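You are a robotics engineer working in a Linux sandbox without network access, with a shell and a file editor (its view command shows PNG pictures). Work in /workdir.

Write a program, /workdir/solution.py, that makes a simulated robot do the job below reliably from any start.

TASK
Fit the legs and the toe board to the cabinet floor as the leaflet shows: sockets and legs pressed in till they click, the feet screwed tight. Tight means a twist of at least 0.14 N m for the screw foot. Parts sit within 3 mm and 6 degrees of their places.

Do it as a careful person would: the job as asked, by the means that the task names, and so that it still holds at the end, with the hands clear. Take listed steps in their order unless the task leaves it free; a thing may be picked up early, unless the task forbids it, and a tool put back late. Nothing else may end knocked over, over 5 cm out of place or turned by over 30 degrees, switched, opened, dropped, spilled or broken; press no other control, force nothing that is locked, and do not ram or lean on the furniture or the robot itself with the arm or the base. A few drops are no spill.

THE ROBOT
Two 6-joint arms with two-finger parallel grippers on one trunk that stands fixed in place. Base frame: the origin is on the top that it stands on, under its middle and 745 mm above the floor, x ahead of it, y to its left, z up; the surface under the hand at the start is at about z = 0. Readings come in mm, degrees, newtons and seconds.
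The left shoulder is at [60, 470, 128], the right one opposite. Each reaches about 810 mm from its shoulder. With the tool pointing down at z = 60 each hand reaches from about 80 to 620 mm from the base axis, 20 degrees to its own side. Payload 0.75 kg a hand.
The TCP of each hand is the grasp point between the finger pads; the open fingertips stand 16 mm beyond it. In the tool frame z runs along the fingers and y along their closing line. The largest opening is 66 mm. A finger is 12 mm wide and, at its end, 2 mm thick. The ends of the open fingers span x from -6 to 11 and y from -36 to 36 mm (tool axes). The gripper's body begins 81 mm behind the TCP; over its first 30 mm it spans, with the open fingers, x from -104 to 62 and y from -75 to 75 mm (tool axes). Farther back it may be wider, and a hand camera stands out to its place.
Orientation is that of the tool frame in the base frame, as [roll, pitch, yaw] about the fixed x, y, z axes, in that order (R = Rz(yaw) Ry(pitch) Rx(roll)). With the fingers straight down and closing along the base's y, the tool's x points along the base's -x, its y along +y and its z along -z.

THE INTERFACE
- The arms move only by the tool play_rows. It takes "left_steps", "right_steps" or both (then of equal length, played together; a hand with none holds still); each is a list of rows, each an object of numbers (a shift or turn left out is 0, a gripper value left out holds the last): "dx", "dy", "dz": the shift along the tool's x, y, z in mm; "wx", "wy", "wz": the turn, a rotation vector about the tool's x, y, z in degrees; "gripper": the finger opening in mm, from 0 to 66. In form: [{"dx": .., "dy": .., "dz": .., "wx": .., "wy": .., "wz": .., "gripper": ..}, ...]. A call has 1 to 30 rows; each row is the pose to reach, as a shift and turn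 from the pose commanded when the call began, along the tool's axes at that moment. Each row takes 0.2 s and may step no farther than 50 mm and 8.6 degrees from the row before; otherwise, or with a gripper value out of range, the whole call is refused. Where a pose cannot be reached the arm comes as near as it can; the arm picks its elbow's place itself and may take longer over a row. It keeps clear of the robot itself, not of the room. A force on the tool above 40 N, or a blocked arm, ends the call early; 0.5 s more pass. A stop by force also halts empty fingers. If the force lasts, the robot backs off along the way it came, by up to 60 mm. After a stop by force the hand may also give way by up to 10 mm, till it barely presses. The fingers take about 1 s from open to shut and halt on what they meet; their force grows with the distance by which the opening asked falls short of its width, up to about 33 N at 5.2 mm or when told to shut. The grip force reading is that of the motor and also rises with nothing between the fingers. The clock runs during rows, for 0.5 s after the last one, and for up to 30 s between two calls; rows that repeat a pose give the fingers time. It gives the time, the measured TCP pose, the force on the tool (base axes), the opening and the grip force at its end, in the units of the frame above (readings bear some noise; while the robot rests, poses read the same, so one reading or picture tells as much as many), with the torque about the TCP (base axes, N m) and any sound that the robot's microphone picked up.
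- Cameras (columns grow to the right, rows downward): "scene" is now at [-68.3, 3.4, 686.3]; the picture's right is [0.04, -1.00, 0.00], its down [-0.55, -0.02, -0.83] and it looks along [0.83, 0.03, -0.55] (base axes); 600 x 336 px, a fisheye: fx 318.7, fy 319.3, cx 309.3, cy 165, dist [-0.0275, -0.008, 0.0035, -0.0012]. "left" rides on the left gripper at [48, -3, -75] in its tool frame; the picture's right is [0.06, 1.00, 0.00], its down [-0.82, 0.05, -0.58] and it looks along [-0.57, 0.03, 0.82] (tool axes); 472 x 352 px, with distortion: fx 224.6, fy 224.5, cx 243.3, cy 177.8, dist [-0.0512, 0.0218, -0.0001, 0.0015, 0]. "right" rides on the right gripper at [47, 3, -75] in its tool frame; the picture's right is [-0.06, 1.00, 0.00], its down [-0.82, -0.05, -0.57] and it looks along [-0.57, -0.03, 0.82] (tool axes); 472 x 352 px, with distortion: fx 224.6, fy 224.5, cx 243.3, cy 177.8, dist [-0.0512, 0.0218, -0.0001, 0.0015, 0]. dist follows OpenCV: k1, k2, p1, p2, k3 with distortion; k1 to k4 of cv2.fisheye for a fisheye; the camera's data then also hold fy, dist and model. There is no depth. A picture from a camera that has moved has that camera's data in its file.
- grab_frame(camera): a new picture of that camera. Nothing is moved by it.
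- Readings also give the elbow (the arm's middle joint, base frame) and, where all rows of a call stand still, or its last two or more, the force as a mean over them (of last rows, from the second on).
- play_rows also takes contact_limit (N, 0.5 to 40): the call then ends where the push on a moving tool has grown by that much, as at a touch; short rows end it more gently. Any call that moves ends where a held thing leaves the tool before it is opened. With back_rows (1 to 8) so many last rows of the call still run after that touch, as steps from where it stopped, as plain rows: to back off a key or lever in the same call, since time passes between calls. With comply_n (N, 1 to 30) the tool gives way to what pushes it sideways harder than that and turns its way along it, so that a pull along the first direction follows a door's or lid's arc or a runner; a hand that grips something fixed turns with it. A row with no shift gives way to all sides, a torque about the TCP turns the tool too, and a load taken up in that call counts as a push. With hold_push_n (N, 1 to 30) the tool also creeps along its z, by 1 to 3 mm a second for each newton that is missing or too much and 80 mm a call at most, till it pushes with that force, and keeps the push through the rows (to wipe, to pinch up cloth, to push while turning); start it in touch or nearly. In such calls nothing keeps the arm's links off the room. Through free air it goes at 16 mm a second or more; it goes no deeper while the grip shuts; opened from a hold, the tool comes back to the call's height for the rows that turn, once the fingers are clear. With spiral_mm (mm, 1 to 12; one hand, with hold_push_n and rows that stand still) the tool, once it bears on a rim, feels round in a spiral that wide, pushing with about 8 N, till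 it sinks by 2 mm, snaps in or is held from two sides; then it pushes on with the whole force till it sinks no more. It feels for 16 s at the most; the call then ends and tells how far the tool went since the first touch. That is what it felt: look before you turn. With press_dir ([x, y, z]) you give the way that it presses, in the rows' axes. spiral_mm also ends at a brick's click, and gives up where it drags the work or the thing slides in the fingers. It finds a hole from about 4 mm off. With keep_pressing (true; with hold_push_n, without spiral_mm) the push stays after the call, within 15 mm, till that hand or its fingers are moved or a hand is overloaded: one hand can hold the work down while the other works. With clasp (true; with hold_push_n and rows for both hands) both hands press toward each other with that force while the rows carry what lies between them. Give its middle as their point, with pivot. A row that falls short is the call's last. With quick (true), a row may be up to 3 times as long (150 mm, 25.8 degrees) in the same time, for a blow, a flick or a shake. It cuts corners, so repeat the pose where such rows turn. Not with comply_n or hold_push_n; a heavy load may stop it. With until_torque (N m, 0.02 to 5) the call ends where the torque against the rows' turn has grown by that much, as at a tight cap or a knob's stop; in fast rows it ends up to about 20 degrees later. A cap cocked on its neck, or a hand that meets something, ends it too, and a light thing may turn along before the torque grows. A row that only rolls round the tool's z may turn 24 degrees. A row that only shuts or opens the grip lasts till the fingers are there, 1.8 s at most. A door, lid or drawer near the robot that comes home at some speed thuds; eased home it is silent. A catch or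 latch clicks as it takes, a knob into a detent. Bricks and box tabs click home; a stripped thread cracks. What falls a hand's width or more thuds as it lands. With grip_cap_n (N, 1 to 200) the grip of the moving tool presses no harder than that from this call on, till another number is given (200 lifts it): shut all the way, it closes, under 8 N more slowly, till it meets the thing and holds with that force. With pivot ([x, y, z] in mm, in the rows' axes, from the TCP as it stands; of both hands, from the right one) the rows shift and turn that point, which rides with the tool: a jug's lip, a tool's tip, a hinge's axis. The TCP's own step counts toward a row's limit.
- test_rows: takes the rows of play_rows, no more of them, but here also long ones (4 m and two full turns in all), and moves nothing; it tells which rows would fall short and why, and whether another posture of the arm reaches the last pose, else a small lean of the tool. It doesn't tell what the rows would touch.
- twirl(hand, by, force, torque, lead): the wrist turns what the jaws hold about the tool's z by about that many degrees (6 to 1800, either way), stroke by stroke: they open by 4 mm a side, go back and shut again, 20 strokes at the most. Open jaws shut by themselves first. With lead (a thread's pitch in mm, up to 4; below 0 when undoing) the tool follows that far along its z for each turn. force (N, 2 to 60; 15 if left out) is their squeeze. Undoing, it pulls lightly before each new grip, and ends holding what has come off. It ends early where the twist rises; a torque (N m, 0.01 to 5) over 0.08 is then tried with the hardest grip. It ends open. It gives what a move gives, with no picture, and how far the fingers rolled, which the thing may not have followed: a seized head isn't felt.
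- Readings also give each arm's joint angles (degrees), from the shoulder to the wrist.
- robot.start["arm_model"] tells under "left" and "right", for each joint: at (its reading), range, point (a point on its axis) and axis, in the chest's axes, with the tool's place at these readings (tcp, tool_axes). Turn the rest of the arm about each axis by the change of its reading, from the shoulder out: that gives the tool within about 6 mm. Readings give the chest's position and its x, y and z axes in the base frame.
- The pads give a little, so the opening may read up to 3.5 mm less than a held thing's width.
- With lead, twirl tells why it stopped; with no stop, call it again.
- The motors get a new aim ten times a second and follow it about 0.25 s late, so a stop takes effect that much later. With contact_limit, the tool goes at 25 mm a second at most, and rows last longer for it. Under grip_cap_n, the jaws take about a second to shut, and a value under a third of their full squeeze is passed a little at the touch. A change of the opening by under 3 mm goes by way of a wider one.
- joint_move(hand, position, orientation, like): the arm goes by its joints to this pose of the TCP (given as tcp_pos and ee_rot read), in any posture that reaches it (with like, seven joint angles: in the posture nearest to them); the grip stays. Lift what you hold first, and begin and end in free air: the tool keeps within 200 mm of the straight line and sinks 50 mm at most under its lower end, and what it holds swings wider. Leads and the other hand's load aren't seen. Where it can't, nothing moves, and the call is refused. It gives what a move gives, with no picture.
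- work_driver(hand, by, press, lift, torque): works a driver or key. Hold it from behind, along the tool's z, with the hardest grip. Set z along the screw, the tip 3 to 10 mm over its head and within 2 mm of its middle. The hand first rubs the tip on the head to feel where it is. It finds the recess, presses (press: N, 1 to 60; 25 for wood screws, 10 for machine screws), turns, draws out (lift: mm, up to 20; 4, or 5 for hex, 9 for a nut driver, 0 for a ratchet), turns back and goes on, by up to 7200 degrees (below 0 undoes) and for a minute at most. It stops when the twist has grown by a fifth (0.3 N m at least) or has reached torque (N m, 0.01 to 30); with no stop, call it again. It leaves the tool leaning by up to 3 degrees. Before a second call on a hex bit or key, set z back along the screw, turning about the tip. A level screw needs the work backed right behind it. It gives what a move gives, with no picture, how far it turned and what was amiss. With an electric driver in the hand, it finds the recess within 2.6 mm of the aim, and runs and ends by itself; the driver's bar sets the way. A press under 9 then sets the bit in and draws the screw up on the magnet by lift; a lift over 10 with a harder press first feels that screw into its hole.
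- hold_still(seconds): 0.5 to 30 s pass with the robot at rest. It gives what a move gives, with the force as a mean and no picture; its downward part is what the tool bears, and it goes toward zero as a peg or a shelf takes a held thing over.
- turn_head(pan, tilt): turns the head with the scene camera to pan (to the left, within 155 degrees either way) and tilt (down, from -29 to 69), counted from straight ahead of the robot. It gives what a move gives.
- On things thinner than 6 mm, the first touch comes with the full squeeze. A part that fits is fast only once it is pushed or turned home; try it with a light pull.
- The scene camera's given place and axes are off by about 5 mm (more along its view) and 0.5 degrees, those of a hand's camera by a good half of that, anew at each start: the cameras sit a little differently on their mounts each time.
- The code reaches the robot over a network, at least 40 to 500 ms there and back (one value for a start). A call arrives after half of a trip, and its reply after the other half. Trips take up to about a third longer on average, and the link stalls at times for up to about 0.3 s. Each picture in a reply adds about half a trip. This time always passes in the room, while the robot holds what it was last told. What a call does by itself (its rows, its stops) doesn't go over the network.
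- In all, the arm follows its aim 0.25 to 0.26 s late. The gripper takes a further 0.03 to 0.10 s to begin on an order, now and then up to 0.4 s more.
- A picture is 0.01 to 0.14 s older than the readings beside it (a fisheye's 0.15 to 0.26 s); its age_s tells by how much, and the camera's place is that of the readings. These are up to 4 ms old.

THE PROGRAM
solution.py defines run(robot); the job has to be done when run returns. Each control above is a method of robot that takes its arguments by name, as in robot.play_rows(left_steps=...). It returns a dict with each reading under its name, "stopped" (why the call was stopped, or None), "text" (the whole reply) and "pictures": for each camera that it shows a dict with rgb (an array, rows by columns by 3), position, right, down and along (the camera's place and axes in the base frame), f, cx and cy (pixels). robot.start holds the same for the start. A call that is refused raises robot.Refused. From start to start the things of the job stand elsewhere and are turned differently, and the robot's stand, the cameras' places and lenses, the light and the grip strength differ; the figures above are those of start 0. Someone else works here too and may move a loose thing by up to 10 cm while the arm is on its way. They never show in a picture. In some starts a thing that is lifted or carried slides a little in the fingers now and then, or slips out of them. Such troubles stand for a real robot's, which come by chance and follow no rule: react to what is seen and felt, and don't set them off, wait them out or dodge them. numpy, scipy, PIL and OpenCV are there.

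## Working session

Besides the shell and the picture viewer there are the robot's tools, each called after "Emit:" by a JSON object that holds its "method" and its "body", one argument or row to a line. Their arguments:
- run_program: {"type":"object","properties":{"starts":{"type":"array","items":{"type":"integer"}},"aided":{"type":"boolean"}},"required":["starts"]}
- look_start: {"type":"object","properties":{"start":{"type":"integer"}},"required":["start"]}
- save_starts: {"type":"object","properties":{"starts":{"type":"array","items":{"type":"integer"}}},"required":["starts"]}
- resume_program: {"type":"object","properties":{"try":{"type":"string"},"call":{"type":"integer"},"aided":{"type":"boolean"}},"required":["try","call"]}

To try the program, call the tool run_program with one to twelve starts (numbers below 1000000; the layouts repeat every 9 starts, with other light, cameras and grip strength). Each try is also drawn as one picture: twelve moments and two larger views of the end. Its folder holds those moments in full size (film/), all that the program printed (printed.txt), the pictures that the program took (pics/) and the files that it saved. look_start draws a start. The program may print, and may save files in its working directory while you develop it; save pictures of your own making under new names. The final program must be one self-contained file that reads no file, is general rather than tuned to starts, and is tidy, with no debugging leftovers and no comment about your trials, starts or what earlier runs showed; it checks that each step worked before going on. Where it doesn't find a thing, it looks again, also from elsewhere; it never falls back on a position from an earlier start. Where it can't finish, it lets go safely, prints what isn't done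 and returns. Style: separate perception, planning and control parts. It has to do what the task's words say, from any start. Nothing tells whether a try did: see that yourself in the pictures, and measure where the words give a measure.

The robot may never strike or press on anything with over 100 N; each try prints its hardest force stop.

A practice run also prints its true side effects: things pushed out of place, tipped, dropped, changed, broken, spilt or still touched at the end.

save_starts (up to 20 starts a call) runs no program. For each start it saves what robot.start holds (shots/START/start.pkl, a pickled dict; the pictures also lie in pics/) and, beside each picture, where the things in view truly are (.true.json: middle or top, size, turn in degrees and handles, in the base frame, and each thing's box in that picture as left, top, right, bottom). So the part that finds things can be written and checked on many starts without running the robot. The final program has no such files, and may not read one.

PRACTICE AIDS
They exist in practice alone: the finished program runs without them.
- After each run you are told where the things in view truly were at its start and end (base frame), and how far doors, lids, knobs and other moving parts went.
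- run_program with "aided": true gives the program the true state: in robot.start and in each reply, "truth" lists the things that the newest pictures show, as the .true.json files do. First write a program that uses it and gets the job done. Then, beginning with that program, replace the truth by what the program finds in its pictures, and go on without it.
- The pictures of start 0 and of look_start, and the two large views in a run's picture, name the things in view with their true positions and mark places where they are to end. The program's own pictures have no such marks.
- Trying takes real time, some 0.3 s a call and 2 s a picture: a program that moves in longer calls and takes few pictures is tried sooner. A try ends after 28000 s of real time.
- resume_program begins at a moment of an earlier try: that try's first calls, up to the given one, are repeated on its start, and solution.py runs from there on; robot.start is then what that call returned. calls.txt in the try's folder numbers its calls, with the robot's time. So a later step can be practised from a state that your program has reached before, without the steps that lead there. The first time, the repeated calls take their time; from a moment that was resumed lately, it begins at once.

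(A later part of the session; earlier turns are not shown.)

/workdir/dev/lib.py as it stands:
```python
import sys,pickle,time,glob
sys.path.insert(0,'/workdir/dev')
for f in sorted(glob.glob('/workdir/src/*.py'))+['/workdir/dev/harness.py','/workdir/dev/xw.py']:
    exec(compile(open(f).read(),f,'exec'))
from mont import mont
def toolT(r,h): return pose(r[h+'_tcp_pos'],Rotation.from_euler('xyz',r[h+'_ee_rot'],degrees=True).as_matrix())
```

```bash
cd /workdir; cat src/i_skills.py
```

```text
# ======================================================================================
# Control: moving about and looking
# ======================================================================================

EASEL_AREA = ((100, -500), (400, 500))
LOOSENESS = {"socket": spread(0.6, (1, 1, 0)), "leg": spread(0.6, (1.2, 1.2, 0)), "clip": spread(0.8, (1, 1, 2)),
             "foot": spread(0.8, (0.8, 0.8, 0)), "board": spread((0.8, 2, 0.4), (0.1, 0.5, 0.5))}


class Scout:
    """Moves the arms through free air, and keeps the scene up to date with the cameras."""

    def __init__(self, robot):
        self.robot, self.scene, self.parked, self.searches = robot, Scene(), set(), 0
        self.arms = {hand: Arm(robot, hand) for hand in ("right", "left")}
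        self.planner = Planner(self.scene, {hand: arm.chain for hand, arm in self.arms.items()},
                               {hand: arm.camera for hand, arm in self.arms.items()})

    # ----- free moves -----

    def go(self, arm, goal, opening=None, lowest=0.0):
        if not arm.in_step:
            arm.resync()
        load = [] if arm.load is None else [apply(arm.hold, arm.load.shape.skin)]
        width = arm.opening if opening is None else max(opening, arm.opening)
        path = self.planner.route(arm.hand, arm.q, goal, width, self.scene.things(arm.load), load, lowest)
        self.parked.discard(arm.hand)
        last = np.linspace(path[-2] if len(path) > 1 else arm.q, path[-1], 3)[1:]
        arm.follow([*path[:-1], *last], opening, rest=2)

    def park(self, arm, lowest=0.0):
        if arm.hand not in self.parked:
            azimuth = math.radians(15) * np.sign(arm.chain.shoulder[1])
            point = arm.chain.shoulder * [1, 1, 0] + rot_z(azimuth) @ [340, 0, 240]
            self.go(arm, leaning(point, azimuth, math.radians(15)), lowest=lowest)
            self.parked.add(arm.hand)

    def use(self, hand):
        """The arm of that hand, with the other one out of its way."""
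        for other in self.arms.values():
            if other.hand != hand:
                self.park(other)
        return self.arms[hand]

    # ----- looking with the head -----

    def head_view(self, pan, tilt):
        self.robot.turn_head(pan=float(pan), tilt=float(np.clip(tilt, -29, 69)))
        self.robot.hold_still(seconds=0.5)
        view = View(self.robot.grab_frame(camera="scene")["pictures"]["scene"])
        for arm in self.arms.values():
            middles, radii = arm_balls(arm.chain, arm.q, arm.opening)
            view.hide(np.vstack([middles, arm.chain.shoulder - 60 * UP]), np.r_[radii + 20, 120])
        return view

    def glance(self, pan=0.0, tilt=0.0):
        """Finds the easel in a head picture and drops the loose parts that are gone. Gives a finder for the picture."""
        scene = self.scene
        toward = scene.frame[:3, 3] - self.robot.start["pictures"]["scene"]["position"]
        view = self.head_view(math.degrees(math.atan2(toward[1], toward[0])) + pan,
                              math.degrees(math.atan2(-toward[2], np.hypot(*toward[:2]))) + 7 + tilt)
        Fit(view, scene.things(), np.diag(spread(10, 0.8) ** 2), wanted=scene.landmarks()).solve(2000)
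        finder = Finder(view, scene.jig, list(scene.fitted.values()))
        scene.easels = finder.find({"easel": 1}, EASEL_AREA, [(easel.kind, easel.T) for easel in scene.easels]) or scene.easels
        scene.parts = list(scene.fitted.values()) + finder.confirmed(scene.loose())
        return finder

    def survey(self):
        """Finds the jig, the leaflet's easel and the parts that stand as supplied."""
        scene = self.scene
        for arm in self.arms.values():
            self.park(arm, lowest=310)
        views = (self.head_view(pan, tilt) for tilt in (55, 40) for pan in (0, 30, -30))
        frame = next((T for T in map(find_panel, views) if T is not None), None)
        if frame is None:
            raise Trouble("the panel is not to be seen")
        scene.jig = jig_at(frame)
        for pan, tilt in ((0, 0), (12, 6), (-12, -6)):
            if scene.missing() or not any(easel.support > 0.6 for easel in scene.easels):
                finder = self.glance(pan, tilt)
                scene.parts += finder.find(scene.missing(), scene.work_area())

    def take_stock(self):
        """Checks the loose things from the head, and searches with the hands for those that are missing."""
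        scene = self.scene
        for arm in self.arms.values():
            self.park(arm, lowest=170)
        finder = self.glance()
        spare = {kind: count + 1 for kind, count in scene.missing().items()}
        hints = finder.find(spare, scene.work_area(), scene.vacancies())
        scene.parts += [hint for hint in hints if hint.kind == "board" and hint.support > 0.6][:1]
        for place in [hint.middle for hint in hints if hint not in scene.parts] + scene.hiding_places():
            if scene.missing():
                self.examine(place)
        self.searches += 1

    # ----- looking with a hand -----

    def calibrate(self, hand):
        """Shows the hand camera the jig from several sides, to learn where the fingers truly are."""
        arm, side = self.use(hand), np.sign(self.arms[hand].chain.shoulder[1])
        tour = [((-100, 230, 170), -15, 0), ((-80, 140, 140), 45, 8), ((10, 150, 130), -30, 32), ((-40, 50, 110), 10, 42),
                ((-60, 260, 150), 20, 15), ((40, 230, 140), 0, 30), ((-90, 180, 150), -40, 5)]
        views = []
        for point, azimuth, tilt in tour:
            point = apply(self.scene.frame, np.multiply(point, [1, side, 1]))
            azimuth = math.atan2(*(point - arm.chain.shoulder)[1::-1]) + side * math.radians(azimuth)
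            goal = leaning(point, azimuth, math.radians(tilt))
            if len(views) < 4 and np.isfinite(effort(arm.chain, goal[None], OPEN, self.scene.things())[0]):
                self.go(arm, goal, OPEN, lowest=0 if views else 220)
                fit = arm.look(self.scene, draws=4000)
                if fit.support() > 0.4:
                    views.append((fit.view, arm.opening))
                    arm.set_mount(fit_mount(views, arm.read_mount))
        if len(views) < 3:
            raise Trouble(f"the {hand} hand's camera does not recognise the jig")

    def examine(self, place):
        """Looks closely for the missing parts round a place, in each search from another side."""
        scene = self.scene
        ring = place + np.array([rot_z(angle) @ (40 * AHEAD + 10 * UP) for angle in np.arange(0, 6.2, 0.5)])
        views = self.planner.viewpoints(ring, idle=self.parked)[:3]
        if views:
            hand, tool = views[self.searches % len(views)]
            self.go(self.use(hand), tool, OPEN, lowest=130)
            view = self.arms[hand].look(scene).view
            finder = Finder(view, scene.jig, scene.easels + scene.parts)
            for part in finder.find(scene.missing(), (place[:2] - 100, place[:2] + 100), scene.vacancies()):
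                propped = [shifted(turned(part.T, rot(0.12 * axis), part.middle), 3 * UP) for axis in (AHEAD, LEFT, -AHEAD, -LEFT)]
                second_opinion(Fit(view, finder.things, wanted=[part]).solve(), part, spread(4, 8), propped)
                if part.support > 0.42:
                    part.doubt = spread(2.5, 3)
                    scene.parts.append(part)

    def spot(self, arm, part, doubt=None, starts=()):
        """Refits a part that the fingers do not hold, if need be from other starts. Tells whether it was seen."""
        before, part.doubt = part.T, part.doubt if doubt is None else doubt
        second_opinion(arm.look(self.scene, [part], 1500), part, 2.5 * part.doubt, [before, *starts])
        if part.support > SEEN:
            part.doubt = np.minimum(part.doubt, spread(1.5, 2))
        else:
            part.T = before
        return part.support > SEEN

    def expect(self, arm, part, doubt=None):
        """Refits a part. One that is loose and is not seen is given up for lost."""
        if not self.spot(arm, part, doubt) and part in self.scene.loose():
            self.scene.forget(part)
            raise Trouble(f"the {part.kind} is not to be seen at {part.p.round()}")

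    def inspect(self, arm, hosts=()):
        """Refits the part in the fingers, together with those it is to go into. Tells whether it was seen."""
        part = arm.load
        part.T, part.doubt = arm.T @ arm.hold, spread(1.5, 2.5)
        for host in hosts:
            host.doubt = LOOSENESS[host.kind]
        fit = arm.look(self.scene, [part, *hosts])
        slid = [arm.T @ turned(arm.hold, rot(angle * LEFT), PAD) for angle in np.arange(-0.6, 0.7, 0.2)]
        second_opinion(fit, part, spread(4, 5), slid)
        if part.support > SEEN:
            arm.hold = inverse(arm.T) @ part.T
        return part.support > SEEN

    def regard(self, part):
        """Goes where a hand camera has a good view of a fitted part, and refits it."""
        before, sightings = part.T, []
        dragged = [before @ pose(R=rot_z(-turn)) for turn in np.arange(0.25, 6.1, 0.25) if part.kind == "clip"]
        for hand, tool in self.planner.viewpoints(part.skin, part, self.parked)[:3]:
            self.go(self.use(hand), tool, OPEN)
            part.T = before
            self.spot(self.arms[hand], part, LOOSENESS[part.kind] * 2, dragged)
            sightings.append((part.support - 0.1 * abs(turn_to(part, before)), part.T))
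            if sightings[-1][0] > 0.5:
                break
        support, part.T = max(sightings, key=lambda sighting: sighting[0], default=(0, before))
        if support <= SEEN:
            part.T = before
            raise Trouble(f"the {part.kind} is not to be seen in its place")


# ======================================================================================
# Control: carrying, putting in and screwing
# ======================================================================================

CLICKING = ("socket", "leg")
FOOT_WIDTH = 46.0
SPINNING, TIGHTENING = 4.0, 22.0   # N down on a foot; with the harder push its leg turns along only at about 0.25 N m
SHORT_STROKE = math.radians(60)    # under the harder push, along which the pads creep
OVERTURN = np.radians([135, 255])  # the least and the most by which a foot is turned beyond its thread's expected end
FELT = 0.06                        # N m; the joints' friction hides the rest of a tight foot's twist


class Worker(Scout):
    """The skills of the hands. Each checks its outcome and raises Trouble if that is wrong."""

    # ----- taking and letting go -----

    def take_hold(self, move):
        """Goes over a part, finds it and grips it. Gives the arm."""
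        arm, part, handling = self.use(move.hand), move.part, HANDLING[move.part.kind]
        for _ in range(3):
            expected = part.p.copy()
            self.go(arm, shifted(part.T @ move.grasp, handling.rise * UP), handling.opening)
            self.expect(arm, part)
            if np.linalg.norm(part.p - expected) < 7:
                break
        goal = part.T @ move.grasp
        arm.glide(shifted(goal, 2 * UP))
        arm.settle(goal, 1.3, 1.8)
        hold = inverse(arm.T) @ part.T
        arm.shut()
        if arm.opening < EMPTY:
            raise Trouble(f"the fingers missed the {part.kind}")
        hold[1, 3] -= apply(hold @ move.grasp, PAD)[1]
        arm.load, arm.hold, arm.sounds = part, hold, []
        return arm

    def pick(self, move):
        arm = self.take_hold(move)
        arm.glide(shifted(arm.T, HANDLING[move.part.kind].rise * UP), 8, rest=0)
        return arm

    def release(self, arm):
        rise = HANDLING[arm.load.kind].rise
        arm.relax()
        T = arm.T
        arm.open()
        arm.glide(shifted(T, rise * UP), rest=2)

    def put_down(self, arm, target):
        """Sets the held part on a flat top."""
        part = arm.load
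        self.go(arm, shifted(target, HOVER * UP) @ inverse(arm.hold))
        self.inspect(arm)
        goal = target @ inverse(arm.hold)
        arm.glide(shifted(goal, 4 * UP), 5)
        arm.bear(shifted(goal, -1.0 * UP), 1.0, 4)
        if part.p[2] > target[2, 3] + 1.5:
            arm.bear(shifted(goal, -2.0 * UP), 3.0)
        rest = shifted(target, (part.p - target[:3, 3]) * [1, 1, 0])
        self.release(arm)
        part.T = rest @ TIPPING[part.kind] if part.kind in TIPPING and rest[2, 2] > 0.99 else rest
        self.expect(arm, part, resting_doubt(part.kind, part.T, 3))

    def free_hand(self, arm):
        """Sets down what a hand still holds, and draws the hand up, open."""
        part = arm.load
        if part is not None and arm.opening < EMPTY:
            self.scene.forget(part)
        elif part in self.scene.free():
            with contextlib.suppress(Trouble):
                arm.glide(shifted(arm.T, 15 * UP))
            with contextlib.suppress(Trouble):
                self.put_down(arm, self.planner.resting_place(arm.hand, part, inverse(arm.hold)))
            if arm.load is not None:
                depth = next((d for d in range(0, 400, 2) if clearance(part.skin - d * UP, 0, self.scene.things(part)) < 2), 0)
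                with contextlib.suppress(Trouble):
                    arm.glide(shifted(arm.T, -depth * UP), 6)
                self.scene.forget(part)
        if arm.opening < arm.spread - 3:
            arm.load = None
            arm.relax()
            arm.open()
        with contextlib.suppress(Trouble):
            arm.glide(shifted(arm.T, 35 * UP))

    def free_hands(self):
        for arm in self.arms.values():
            if arm.hand not in self.parked:
                self.free_hand(arm)

    # ----- putting in -----

    def hover(self, arm, T, hosts):
        self.go(arm, T @ inverse(arm.hold))
        if not self.inspect(arm, hosts):
            raise Trouble(f"the {arm.load.kind} is not to be seen in the fingers")

    def feel_in(self, arm, target, hosts):
        """Brings the held part over its seat and lowers it, a little to each side in turn, till it enters."""
        part, handling = arm.load, HANDLING[arm.load.kind]
        toward = rot_z(math.atan2(*(target[:3, 3] - arm.chain.shoulder)[1::-1]))
        for attempt, offset in enumerate([(0, 0)] * 3 + [(1.5, 0), (-1.5, 0), (0, 1.5), (0, -1.5), (2.8, 0), (-2.8, 0)]):
            if attempt in (0, 2, 5):
                self.hover(arm, shifted(target, (handling.entry + HOVER) * UP), hosts)
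            goal = shifted(lined_up(target, hosts), toward @ [*offset, 0]) @ inverse(arm.hold)
            ready = shifted(goal, (handling.entry + 3) * UP)
            arm.glide(ready, 5)
            arm.settle(ready, 0.9, 2.0, apply(arm.hold, handling.tip * UP))
            arm.bear(shifted(goal, (handling.entry - 6) * UP), 2, 4)
            if part.p[2] - target[2, 3] < handling.entry - 1.8:
                return
            arm.glide(shifted(ready, 6 * UP), 5, rest=0)
        raise Trouble(f"the {part.kind} does not go in")

    def slide_in(self, arm, target, hosts):
        """Sets the board on the channels' low outer walls and slides it to the high inner ones, where it drops in."""
        part, entry = arm.load, HANDLING["board"].entry

        def at(across, height):
            return shifted(lined_up(target, hosts), self.scene.frame[:3, :3] @ [across, 0, entry + height]) @ inverse(arm.hold)

        for inward in (4, 5.5, 3, 7):
            self.hover(arm, at(-4, 6 + HOVER) @ arm.hold, hosts)
            arm.glide(at(-4, 6), 5)
            arm.settle(at(-4, 6), 1.5, 3.0, arm.hold[:3, 3])
            arm.bear(at(-4, -1), 1)
            corners = [at(-4, -3), at(inward, -4), at(inward - 1, -11), at(0, -16)]
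            arm.follow([q for a, b in zip(corners, corners[1:]) for q in arm.line(a, b, 2)], force=np.zeros(3))
            if part.p[2] - target[2, 3] < entry - 5:
                return
            arm.glide(at(-2, 6 + HOVER), 5)
        raise Trouble("the board does not go in")

    def steer(self, arm, target):
        """Turns and shifts a held part that has entered its seat till it is right over the target."""
        start = arm.T @ arm.hold
        twist = gap(target, start) * [1, 1, 0, 1, 1, 1]
        count = 2 + int(np.linalg.norm(twist[3:]) / 0.08)
        poses = [nudged(start, twist * (i + 1) / count) @ inverse(arm.hold) for i in range(count)]
        arm.follow(arm.postures(poses), force=np.zeros(3))

    def press(self, arm, goal):
        """Presses the held part down, harder and harder till it clicks. Tells whether it did."""
        trim = np.zeros(3)
        for push in (3, 8, 14, 20, 26, 31, 34):
            clicked = arm.heard("snap", "click")
            arm.bear(shifted(goal, trim), push)
            trim -= (apply(arm.T, PAD) - apply(goal, PAD)) * [0.8, 0.8, 0]
            if clicked:
                break
        return arm.heard("snap", "click")

    def lower(self, arm, goal):
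        """Slides the held part down to the goal."""
        trim, depth = np.zeros(3), max((arm.T - goal)[2, 3], 0)
        for height in np.linspace(depth, 0, 2 + int(depth / 14))[1:]:
            arm.bear(shifted(goal, trim + height * UP), 1.0)
            trim -= (apply(arm.T, PAD) - apply(goal, PAD)) * [0.5, 0.5, 0]
        for push in (3, 6, 12):
            if (arm.T - goal)[2, 3] > 2.5:
                arm.bear(shifted(goal, trim), push)

    def bring_home(self, arm, target, hole):
        """Pushes a held part that has entered its seat to the target, lets go and looks at it."""
        part, scene, goal = arm.load, self.scene, target @ inverse(arm.hold)
        if part.kind not in CLICKING:
            self.lower(arm, goal)
        elif self.press(arm, goal):
            scene.fitted[part.kind, hole] = part
        self.release(arm)
        part.T = pose((*target[:2, 3], max(target[2, 3], part.p[2] - 2)), target[:3, :3])
        self.expect(arm, part, spread(1.5, (1.5, 1.5, 0 if part.kind in ROUND else 4)))
        if part in scene.loose() and part.p[2] - target[2, 3] > (1.8 if part.kind in CLICKING else 3):
            raise Trouble(f"the {part.kind} stands too high")
        scene.fitted[part.kind, hole] = part

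    def put_in(self, arm, target, hole):
        kind = arm.load.kind
        hosts = self.scene.hosts(kind, hole)
        if kind == "board":
            self.slide_in(arm, target, hosts)
            target = lined_up(target, hosts)
        else:
            self.feel_in(arm, target, hosts)
        self.bring_home(arm, target, hole)

    def reseat(self, part, seat, hole):
        """Grips a part that has entered its seat, and brings it home."""
        move = self.planner.nudge(part, seat)
        arm = self.take_hold(move)
        self.steer(arm, move.target)
        self.bring_home(arm, move.target, hole)

    # ----- screwing -----

    def sweep(self, arm, centre, tilt, start, end, sink=0.0, force=None):
        """Swings the tool round an upright axis through the centre, from one azimuth to another."""
        shares = np.linspace(0, 1, 2 + int(abs(end - start) / math.radians(7.8)))[1:]
        poses = [leaning(centre - sink * share * UP, start + (end - start) * share, tilt) for share in shares]
        arm.follow(arm.postures(poses), force=force)

    def stroke(self, arm, centre, tilt, start, end, push):
        """Grips the foot at the centre, turns it and opens again. Gives the twist at the end of the turn."""
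        arm.settle(leaning(centre, start, tilt), 2.0, 2.5, tries=3)
        arm.shut()
        if abs(arm.opening - FOOT_WIDTH) > 5:
            raise Trouble(f"the fingers shut to {arm.opening:.0f} mm on the foot")
        if push == TIGHTENING:
            arm.bear(leaning(centre, start, tilt), push)
        self.sweep(arm, centre, tilt, start, end, PITCH * (start - end) / (2 * math.pi), -push * UP)
        twist = arm.twist()
        arm.relax()
        arm.open()
        return twist

    def screw(self, foot, seat):
        """Spins a foot down in long strokes, then tightens it in short ones till its twist is felt twice running."""
        hand, tilt, start, end = self.planner.strokes(foot, seat)
        arm, handling = self.use(hand), HANDLING["foot"]
        down = shifted(seat, (TIGHT_SEAT - handling.seat) * UP)
        heights = [shifted(down, turns * PITCH * UP) for turns in range(4)]

        def centre():
            return apply(down, (PITCH * max(left, 0) / (2 * math.pi) + handling.pinch) * UP)

        self.go(arm, leaning(apply(seat, (handling.pinch + 22) * UP), end + 0.35, tilt), handling.opening)
        if not self.spot(arm, foot, spread(2, (1.5, 1.5, 0)), heights):
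            self.scene.forget(foot)
            raise Trouble("the foot is not to be seen on its leg")
        turns = max(foot.p[2] - down[2, 3], 0) / PITCH
        left, last_bit = (2 * math.pi * TURNS, 0.7) if turns > TURNS - 0.5 else (2 * math.pi * turns, 2.0)
        arm.glide(leaning(centre(), end + 0.35, tilt), 6)
        self.sweep(arm, centre(), tilt, end + 0.35, end)
        slack, felt = [arm.twist()], []
        while left > -OVERTURN[int(felt[-2:] != [True, True])]:
            spinning = left > last_bit + 0.2
            span = min(start - end, left - last_bit if spinning else SHORT_STROKE)
            self.sweep(arm, centre(), tilt, end, end + span)
            twist = self.stroke(arm, centre(), tilt, end + span, end, SPINNING if spinning else TIGHTENING)
            if spinning:
                slack.append(twist)
            else:
                felt.append(bool(twist > np.median(slack) + FELT))
            left -= span
        arm.glide(shifted(arm.T, 25 * UP), rest=2)
        foot.T = down
        if not self.spot(arm, foot, spread(2, (1.5, 1.5, 0)), heights) or foot.p[2] > down[2, 3] + 1.8:
            raise Trouble("the foot is not seen to be down on its leg")
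        if not any(felt[-3:]):
            raise Trouble("the foot is not felt to be tight")
```

```bash
cd /workdir; cat dev/trace.py; cat dev/x11.py dev/xdrop.py; cat mk.sh; cat dev/t48.py
```

```text
# ---- tracing ----
ROB = [None]; DEPTH = [0]
def now(): return ROB[0].t
def true_of(th):
    """aided: the true origin, yaw and tilt of the part nearest to th, in the program's world"""
    r = ROB[0]; word = {'clip': 'clip', 'socket': 'socket', 'leg': 'cabinet leg', 'foot': 'foot', 'board': 'board'}.get(th.kind)
    c = [t for t in (r.truth or []) if word and word in t['name']]
    if not c or not getattr(r, 'job', None) or not r.job.scene.jig: return ''
    B = pose((520, 70, 30)) @ inverse(r.job.scene.frame); m = apply(B, th.middle)
    t = min(c, key=lambda t: np.linalg.norm(np.array(t['centre']) - m))
    return f"est-true {(m - t['centre']).round(1)} true {t['centre']} y{t['yaw']} t{t['tilt']}"
def wp(p):
    j = ROB[0].job
    return (apply(pose((520, 70, 30)) @ inverse(j.scene.frame), p) if j.scene.jig else np.asarray(p)).round(1)
def say(*a):
    with open('trace.txt', 'a') as f: f.write(f'{ROB[0].n:4d} {now():5.0f} ' + ' ' * DEPTH[0] + ' '.join(str(x) for x in a) + '\n')
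def trace(cls, name, before=None, after=None):
    f = getattr(cls, name)
    def g(s, *a, **k):
        if before: say(name, before(s, *a, **k))
        DEPTH[0] += 1
        try: r = f(s, *a, **k)
        except Trouble as e:
            DEPTH[0] -= 1
            if not getattr(e, 'told', 0): say('!!', name, type(e).__name__, e); e.told = 1
            raise
        DEPTH[0] -= 1
        if after:
            text = after(s, r, *a, **k)
            if not (isinstance(text, str) and text == ''): say(name + '>', text)
        return r
    setattr(cls, name, g)
def pd(th): return f"{th.kind} {wp(th.p)} lean {np.degrees(th.T[:2, 2]).round(1)}" + ('' if th.kind in ROUND else f" yaw {math.degrees(yaw_of(inverse(ROB[0].job.scene.frame) @ th.T)):.1f}")
def look_after(s, fit, scene, free=(), draws=0):
    shot(ROB[0], fit)
    ROB[0].log.append((ROB[0].n, 'state', {}, dict(hand=s.hand, cam=fit.view.T, tool=s.T, mount=s.mount, opening=s.opening, W=[(t.kind, t.T.copy()) for t in scene.things()], free=[scene.things().index(t) for t in free])))
    return f"{s.hand[0]} {tw(fit.state[:6]).round(1)} sup {fit.support():.2f}/{len(fit.found())} " + ' | '.join(f"{pd(t)} {fit.support(t):.2f}/{len(fit.found(t))} {true_of(t)}" for t in free)
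def tool_desc(arm, T):
    d = T[:3, 3] - arm.chain.shoulder
    return f"tilt {math.degrees(math.acos(-T[2, 2])):.0f} daz {math.degrees(wrap(math.atan2(T[1, 1], T[0, 1]) - math.pi / 2 - math.atan2(d[1], d[0]))):.0f}"
trace(Arm, 'look', None, look_after)
trace(Arm, 'settle', None, lambda s, r, goal, a, h, point=PAD, **k: (apply(s.T, point) - apply(goal, point)).round(1))
trace(Arm, 'bear', None, lambda s, r, goal, push, *a: f"{push} miss {(apply(s.T, PAD) - apply(goal, PAD)).round(1)} z {s.load.p[2] if s.load else 0:.1f} F {s.force} w {s.opening} {s.sounds}")
trace(Arm, 'resync', None, lambda s, r: s.in_step)
trace(Worker, 'take_hold', lambda s, m: f"{m.hand} cost {m.cost:.1f} {pd(m.part)} {tool_desc(s.arms[m.hand], m.part.T @ m.grasp)}", lambda s, arm, m: f"w {arm.opening} miss {(apply(arm.T, PAD) - apply(m.part.T @ m.grasp, PAD)).round(1)}")
trace(Worker, 'put_down', lambda s, arm, T: f"{wp(T[:3, 3])} z-axis {T[:3, 2].round(1)} {tool_desc(arm, T @ inverse(arm.hold))}")
trace(Worker, 'put_in', lambda s, arm, T, h: f"{wp(T[:3, 3])} {tool_desc(arm, T @ inverse(arm.hold))}")
trace(Worker, 'reseat', lambda s, part, T, h: pd(part))
trace(Worker, 'free_hand', lambda s, arm: f"{arm.hand} {arm.load and pd(arm.load)} w {arm.opening}")
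trace(Worker, 'screw', lambda s, foot, seat: pd(foot))
trace(Scout, 'regard', lambda s, part: pd(part), lambda s, r, part: f"{pd(part)} {part.support:.2f} {true_of(part)}")
trace(Scout, 'examine', lambda s, place: wp(place), lambda s, r, place: f"missing {s.scene.missing()} last {pd(s.scene.parts[-1])} {s.scene.parts[-1].support:.2f} {true_of(s.scene.parts[-1])}")
trace(Scout, 'glance', None, lambda s, r, *a: (cv2.imwrite(f'fit_{ROB[0].n:04d}.jpg', draw(r.view, Fit(r.view, s.scene.things(), wanted=s.scene.easels + s.scene.parts).solve())[:, :, ::-1]), f"easel {[(wp(e.p), round(e.support, 2)) for e in s.scene.easels]} missing {s.scene.missing()}")[1])
trace(Scout, 'survey', None, lambda s, r: f"{s.scene.frame[:3, 3].round()} missing {s.scene.missing()}")
trace(Scout, 'calibrate', None, lambda s, r, h: tw(gap(s.arms[h].mount, s.arms[h].read_mount)))
trace(Finder, 'find', None, lambda s, r, wanted, area, seats=None: '' if seats is None else [f"{pd(t)} z{t.T[2, 2]:.2f} sup {t.support:.2f}" for t in r])
_second = second_opinion
def second_opinion(fit, thing, doubt, starts):
    T = thing.T; _second(fit, thing, doubt, starts)
    if thing.T is not T: say('  second opinion', pd(thing), f'{thing.support:.2f}', true_of(thing))
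def stroke_after(s, r, arm, centre, tilt, start, end, push):
    o = f"{np.degrees([tilt, start, end, start - end]).round()} push {push} twist {r:.2f} miss {(apply(arm.T, PAD) - centre).round(1)} {arm.sounds}"
    if ROB[0].truth and getattr(ROB[0], 'spy', 0) and push > 5:
        o += stack(arm, centre)
    return o
trace(Worker, 'stroke', None, stroke_after)
trace(Worker, 'slide_in', None, lambda s, r, arm, *a: pd(arm.load))
for _v in ('fit', 'tighten', 'align'): trace(Job, _v, lambda s, k, h: f'==== {k} {h}', lambda s, r, k, h: checkpoint(ROB[0], s, f'{k} {h}') or 'ok')
def start_no(): return int(_os.getcwd().rsplit('start', 1)[1].split('_')[0])
def new_job(robot):
    ROB[0] = robot; robot.job = Job(robot); return robot.job
def resume_job(robot, fn, call=None):
    ROB[0] = robot; job = robot.job = restore(robot, '/workdir/runs/' + fn)
    if call is not None:
        robot.n = call
        for arm in job.worker.arms.values():
            arm.take(robot.start); arm.aim = arm.q.copy(); arm.in_step = False
    robot.truth = robot.start.get('truth'); robot.t = robot.start.get('time_s', 0)
    return job
def stack(arm, centre):
    r = ROB[0]; r.grab_frame(camera=arm.hand)
    d = {t['name'].split()[-1][:3]: t for t in r.truth if np.hypot(*(np.array(t['centre']) - wp(centre))[:2]) < 25}
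    y = lambda k: d[k]['yaw'] if k in d else float('nan')
    return f"leg {y('leg'):.0f} foot-leg {(y('foo') - y('leg') + 180) % 360 - 180:.0f} leg-soc {(y('leg') - y('soc') + 180) % 360 - 180:.0f} clip {y('cli'):.0f} foot {d.get('foo', {}).get('centre')}"


class Dice:
    def __init__(s, p, skip=0): s.p, s.rng, s.last, s.skip = p, np.random.default_rng(start_no()), 0, skip
    def __bool__(s): return True
    def pop(s, i):
        hit = s.last <= 0 and s.rng.random() < s.p; s.last = int(s.rng.choice([0, 2, 4])) if hit else s.last - 1
        return hit
_next = Planner.next_move
def next_fallen(s, kind, seat):
    fallen = [p for p in s.scene.free() if p.kind == kind and id(p) not in s.first and not getattr(p, 'hopeless', 0)]
    move = s.first_move(fallen, seat) if fallen else None
    if fallen and not move:
        say('HOPELESS', [pd(p) + f' z{p.T[2, 2]:.2f}' for p in fallen])
        for p in fallen: p.hopeless = 1
    return move or _next(s, kind, seat)
def main(robot):
    global ATTEMPTS
    job = new_job(robot); robot.spy = 1
    n = start_no() // 9 - 30
    if n < 4:
        return job.run()
    robot.limit = 1500; ATTEMPTS = 9
    kind = ('socket', 'leg', 'foot', 'clip')[n % 4]
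    job.attempt(job.prepare); job.prepare = lambda: None
    job.planner.keep = list(job.scene.parts); job.planner.first = {id(p) for p in job.scene.parts}; Planner.next_move = next_fallen
    DROPS[kind] = Dice(0.6)
    holes = (1, 0) if kind == 'clip' else (3, 0, 1, 2) if n < 8 else (2, 1, 0, 3)
    kinds = {'socket': ['socket'], 'leg': ['socket', 'leg'], 'foot': ['socket', 'leg', 'foot'], 'clip': ['socket', 'leg', 'clip']}[kind]
    steps = [('fit', k, h) for h in holes for k in kinds]
    for verb, k, h in steps:
        print(k, h, job.attempt(job.fit, k, h) if all(job.scene.hosts(k, h)) else 'no host', round(robot.t))
    job.attempt(job.stand_clear)


DROPS = {}
_go = Scout.go
def go_and_drop(s, arm, goal, opening=None, lowest=0.0):
    kind = arm.load and arm.load.kind
    plan = DROPS.get(kind)
    if plan and plan.pop(0):
        path = s.planner.route(arm.hand, arm.q, goal, arm.opening, s.scene.things(arm.load), [apply(arm.hold, arm.load.shape.skin)], lowest)
        k = int(np.random.default_rng(start_no() + ROB[0].n).uniform(0.1, 0.9) * len(path)); part, spread_ = arm.load, arm.spread
        arm.follow(path[:k + 1], rest=0)
        arm.load = None
        arm.follow(list(path[k:k + 3]), grip=OPEN, rest=1); part.T = arm.T @ arm.hold
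        arm.shut(); arm.load = part; arm.spread = spread_; arm.in_step = False
        say('DROPPED', kind, wp(part.p), arm.sounds)
        if ROB[0].truth is not None:
            ROB[0].grab_frame(camera='scene')
            word = {'leg': 'cabinet leg'}.get(kind, kind)
            say('   now', [(t['centre'], t['yaw'], t['tilt']) for t in ROB[0].truth if word in t['name']])
        raise Trouble('dropped on purpose')
    return _go(s, arm, goal, opening, lowest)
Scout.go = go_and_drop
def fits(*spec): return [('fit', k, h) for k, hs in spec for h in hs]
#!/bin/sh
# usage: mk.sh extra files...
cd /workdir && cat src/*.py dev/harness.py dev/trace.py "$@" > solution.py && python3 -c "import ast;ast.parse(open('/workdir/solution.py').read())"
exec(open('lib.py').read())
ST=pickle.load(open('../shots/0/start.pkl','rb'))
class R: start=ST
def scene_for(kind,hole,ey):
    w=Scout(R); sc=w.scene; W=known_world(); sc.jig=W[:8]; sc.parts=W[8:]; sc.easels=[Thing('easel',SHAPES['easel'],pose((175,ey,0)))]
    for k in ('socket','leg','clip','foot'):
        for h in PLACES[k]:
            p=[p for p in sc.loose() if p.kind==k][0]
            if (k,h)==(kind,hole): sc.parts.remove(p); return w,p
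            p.T=sc.seat(k,h) if k!='foot' else shifted(sc.seat(k,h),-8.5*UP); sc.fitted[k,h]=p
def sample(seed):
    rng=np.random.default_rng(seed); kind=('socket','leg','clip','foot')[seed%4]; hole=int(rng.choice(PLACES[kind]))
    w,p=scene_for(kind,hole,rng.choice([25,58,20,-11,61,123,187,137,172])); sc=w.scene
    src=p.p[:2].copy(); rest=RESTS[kind][rng.integers(len(RESTS[kind]))]
    while True:
        xy=src+(sc.seat(kind,hole)[:2,3]-src)*rng.random()+rng.normal(size=2)*55; Rr=attitude(rest,rng.uniform(0,6.28))
        T=pose((*xy,0),Rr); top=tops_under(sc.jig,apply(T,p.shape.middle)[None,:2])[0][0]
        if not np.isfinite(top): continue
        p.T=pose((*xy,top+stand_height(kind,Rr)),Rr)
        low=p.skin[p.skin[:,2]<top+1.5]
        if clearance(p.skin+0.3*UP,0,sc.things())>-0.1 and np.ptp(tops_under(sc.jig,low[:,:2])[0])<1: break
    sc.parts.append(p); return w,p,kind,hole,rest
if __name__=='__main__' and len(sys.argv)>1:
  for seed in range(int(sys.argv[1]),int(sys.argv[2])):
    w,p,kind,hole,rest=sample(seed); t=time.process_time(); seat=w.scene.seat(kind,hole)
    m=w.planner.first_move([p],seat)
    print(seed,kind,hole,rest,p.middle.round(),'HOPELESS' if m is None else f'{m.hand} {m.cost:.1f} last {m.last}',f'{time.process_time()-t:.1f}s',flush=True)
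```

```bash
cd /workdir; wc runs/017_start291/trace.txt; cat runs/017_start291/printed.txt | head -40; grep -n "trouble\|slip" runs/017_start291/trace.txt | head -30
```

```text
  366  5892 31631 runs/017_start291/trace.txt
trouble: the left arm stopped in row 5 (left hand): the held thing left the tool; the commanded pose is now the measured one
trouble: the left arm cannot reach [608. 187.  65.]
trouble: the leg does not go in
trouble: the leg is not to be seen in the fingers
trouble: the right arm stopped in row 2 (right hand): the arm was blocked (hand on something outside); the commanded pose is now the measured one
trouble: no clear way for the right arm to [604. -24. 120.]
trouble: no clear way for the right arm to [605. -23. 123.]
not done: fit the leg at the far right
not done: fit the leg at the near right
not done: fit the leg at the far left
not done: fit the leg at the near left
not done: fit the clip at the near left
not done: fit the clip at the near right
not done: tighten the foot at the far right
not done: tighten the foot at the near right
not done: tighten the foot at the far left
not done: tighten the foot at the near left
not done: fit the board
not done: align the foot at the far right
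not done: align the foot at the near right
not done: align the foot at the far left
not done: align the foot at the near left
not done: align the board
cpu 70 time 885.8 calls 449
```

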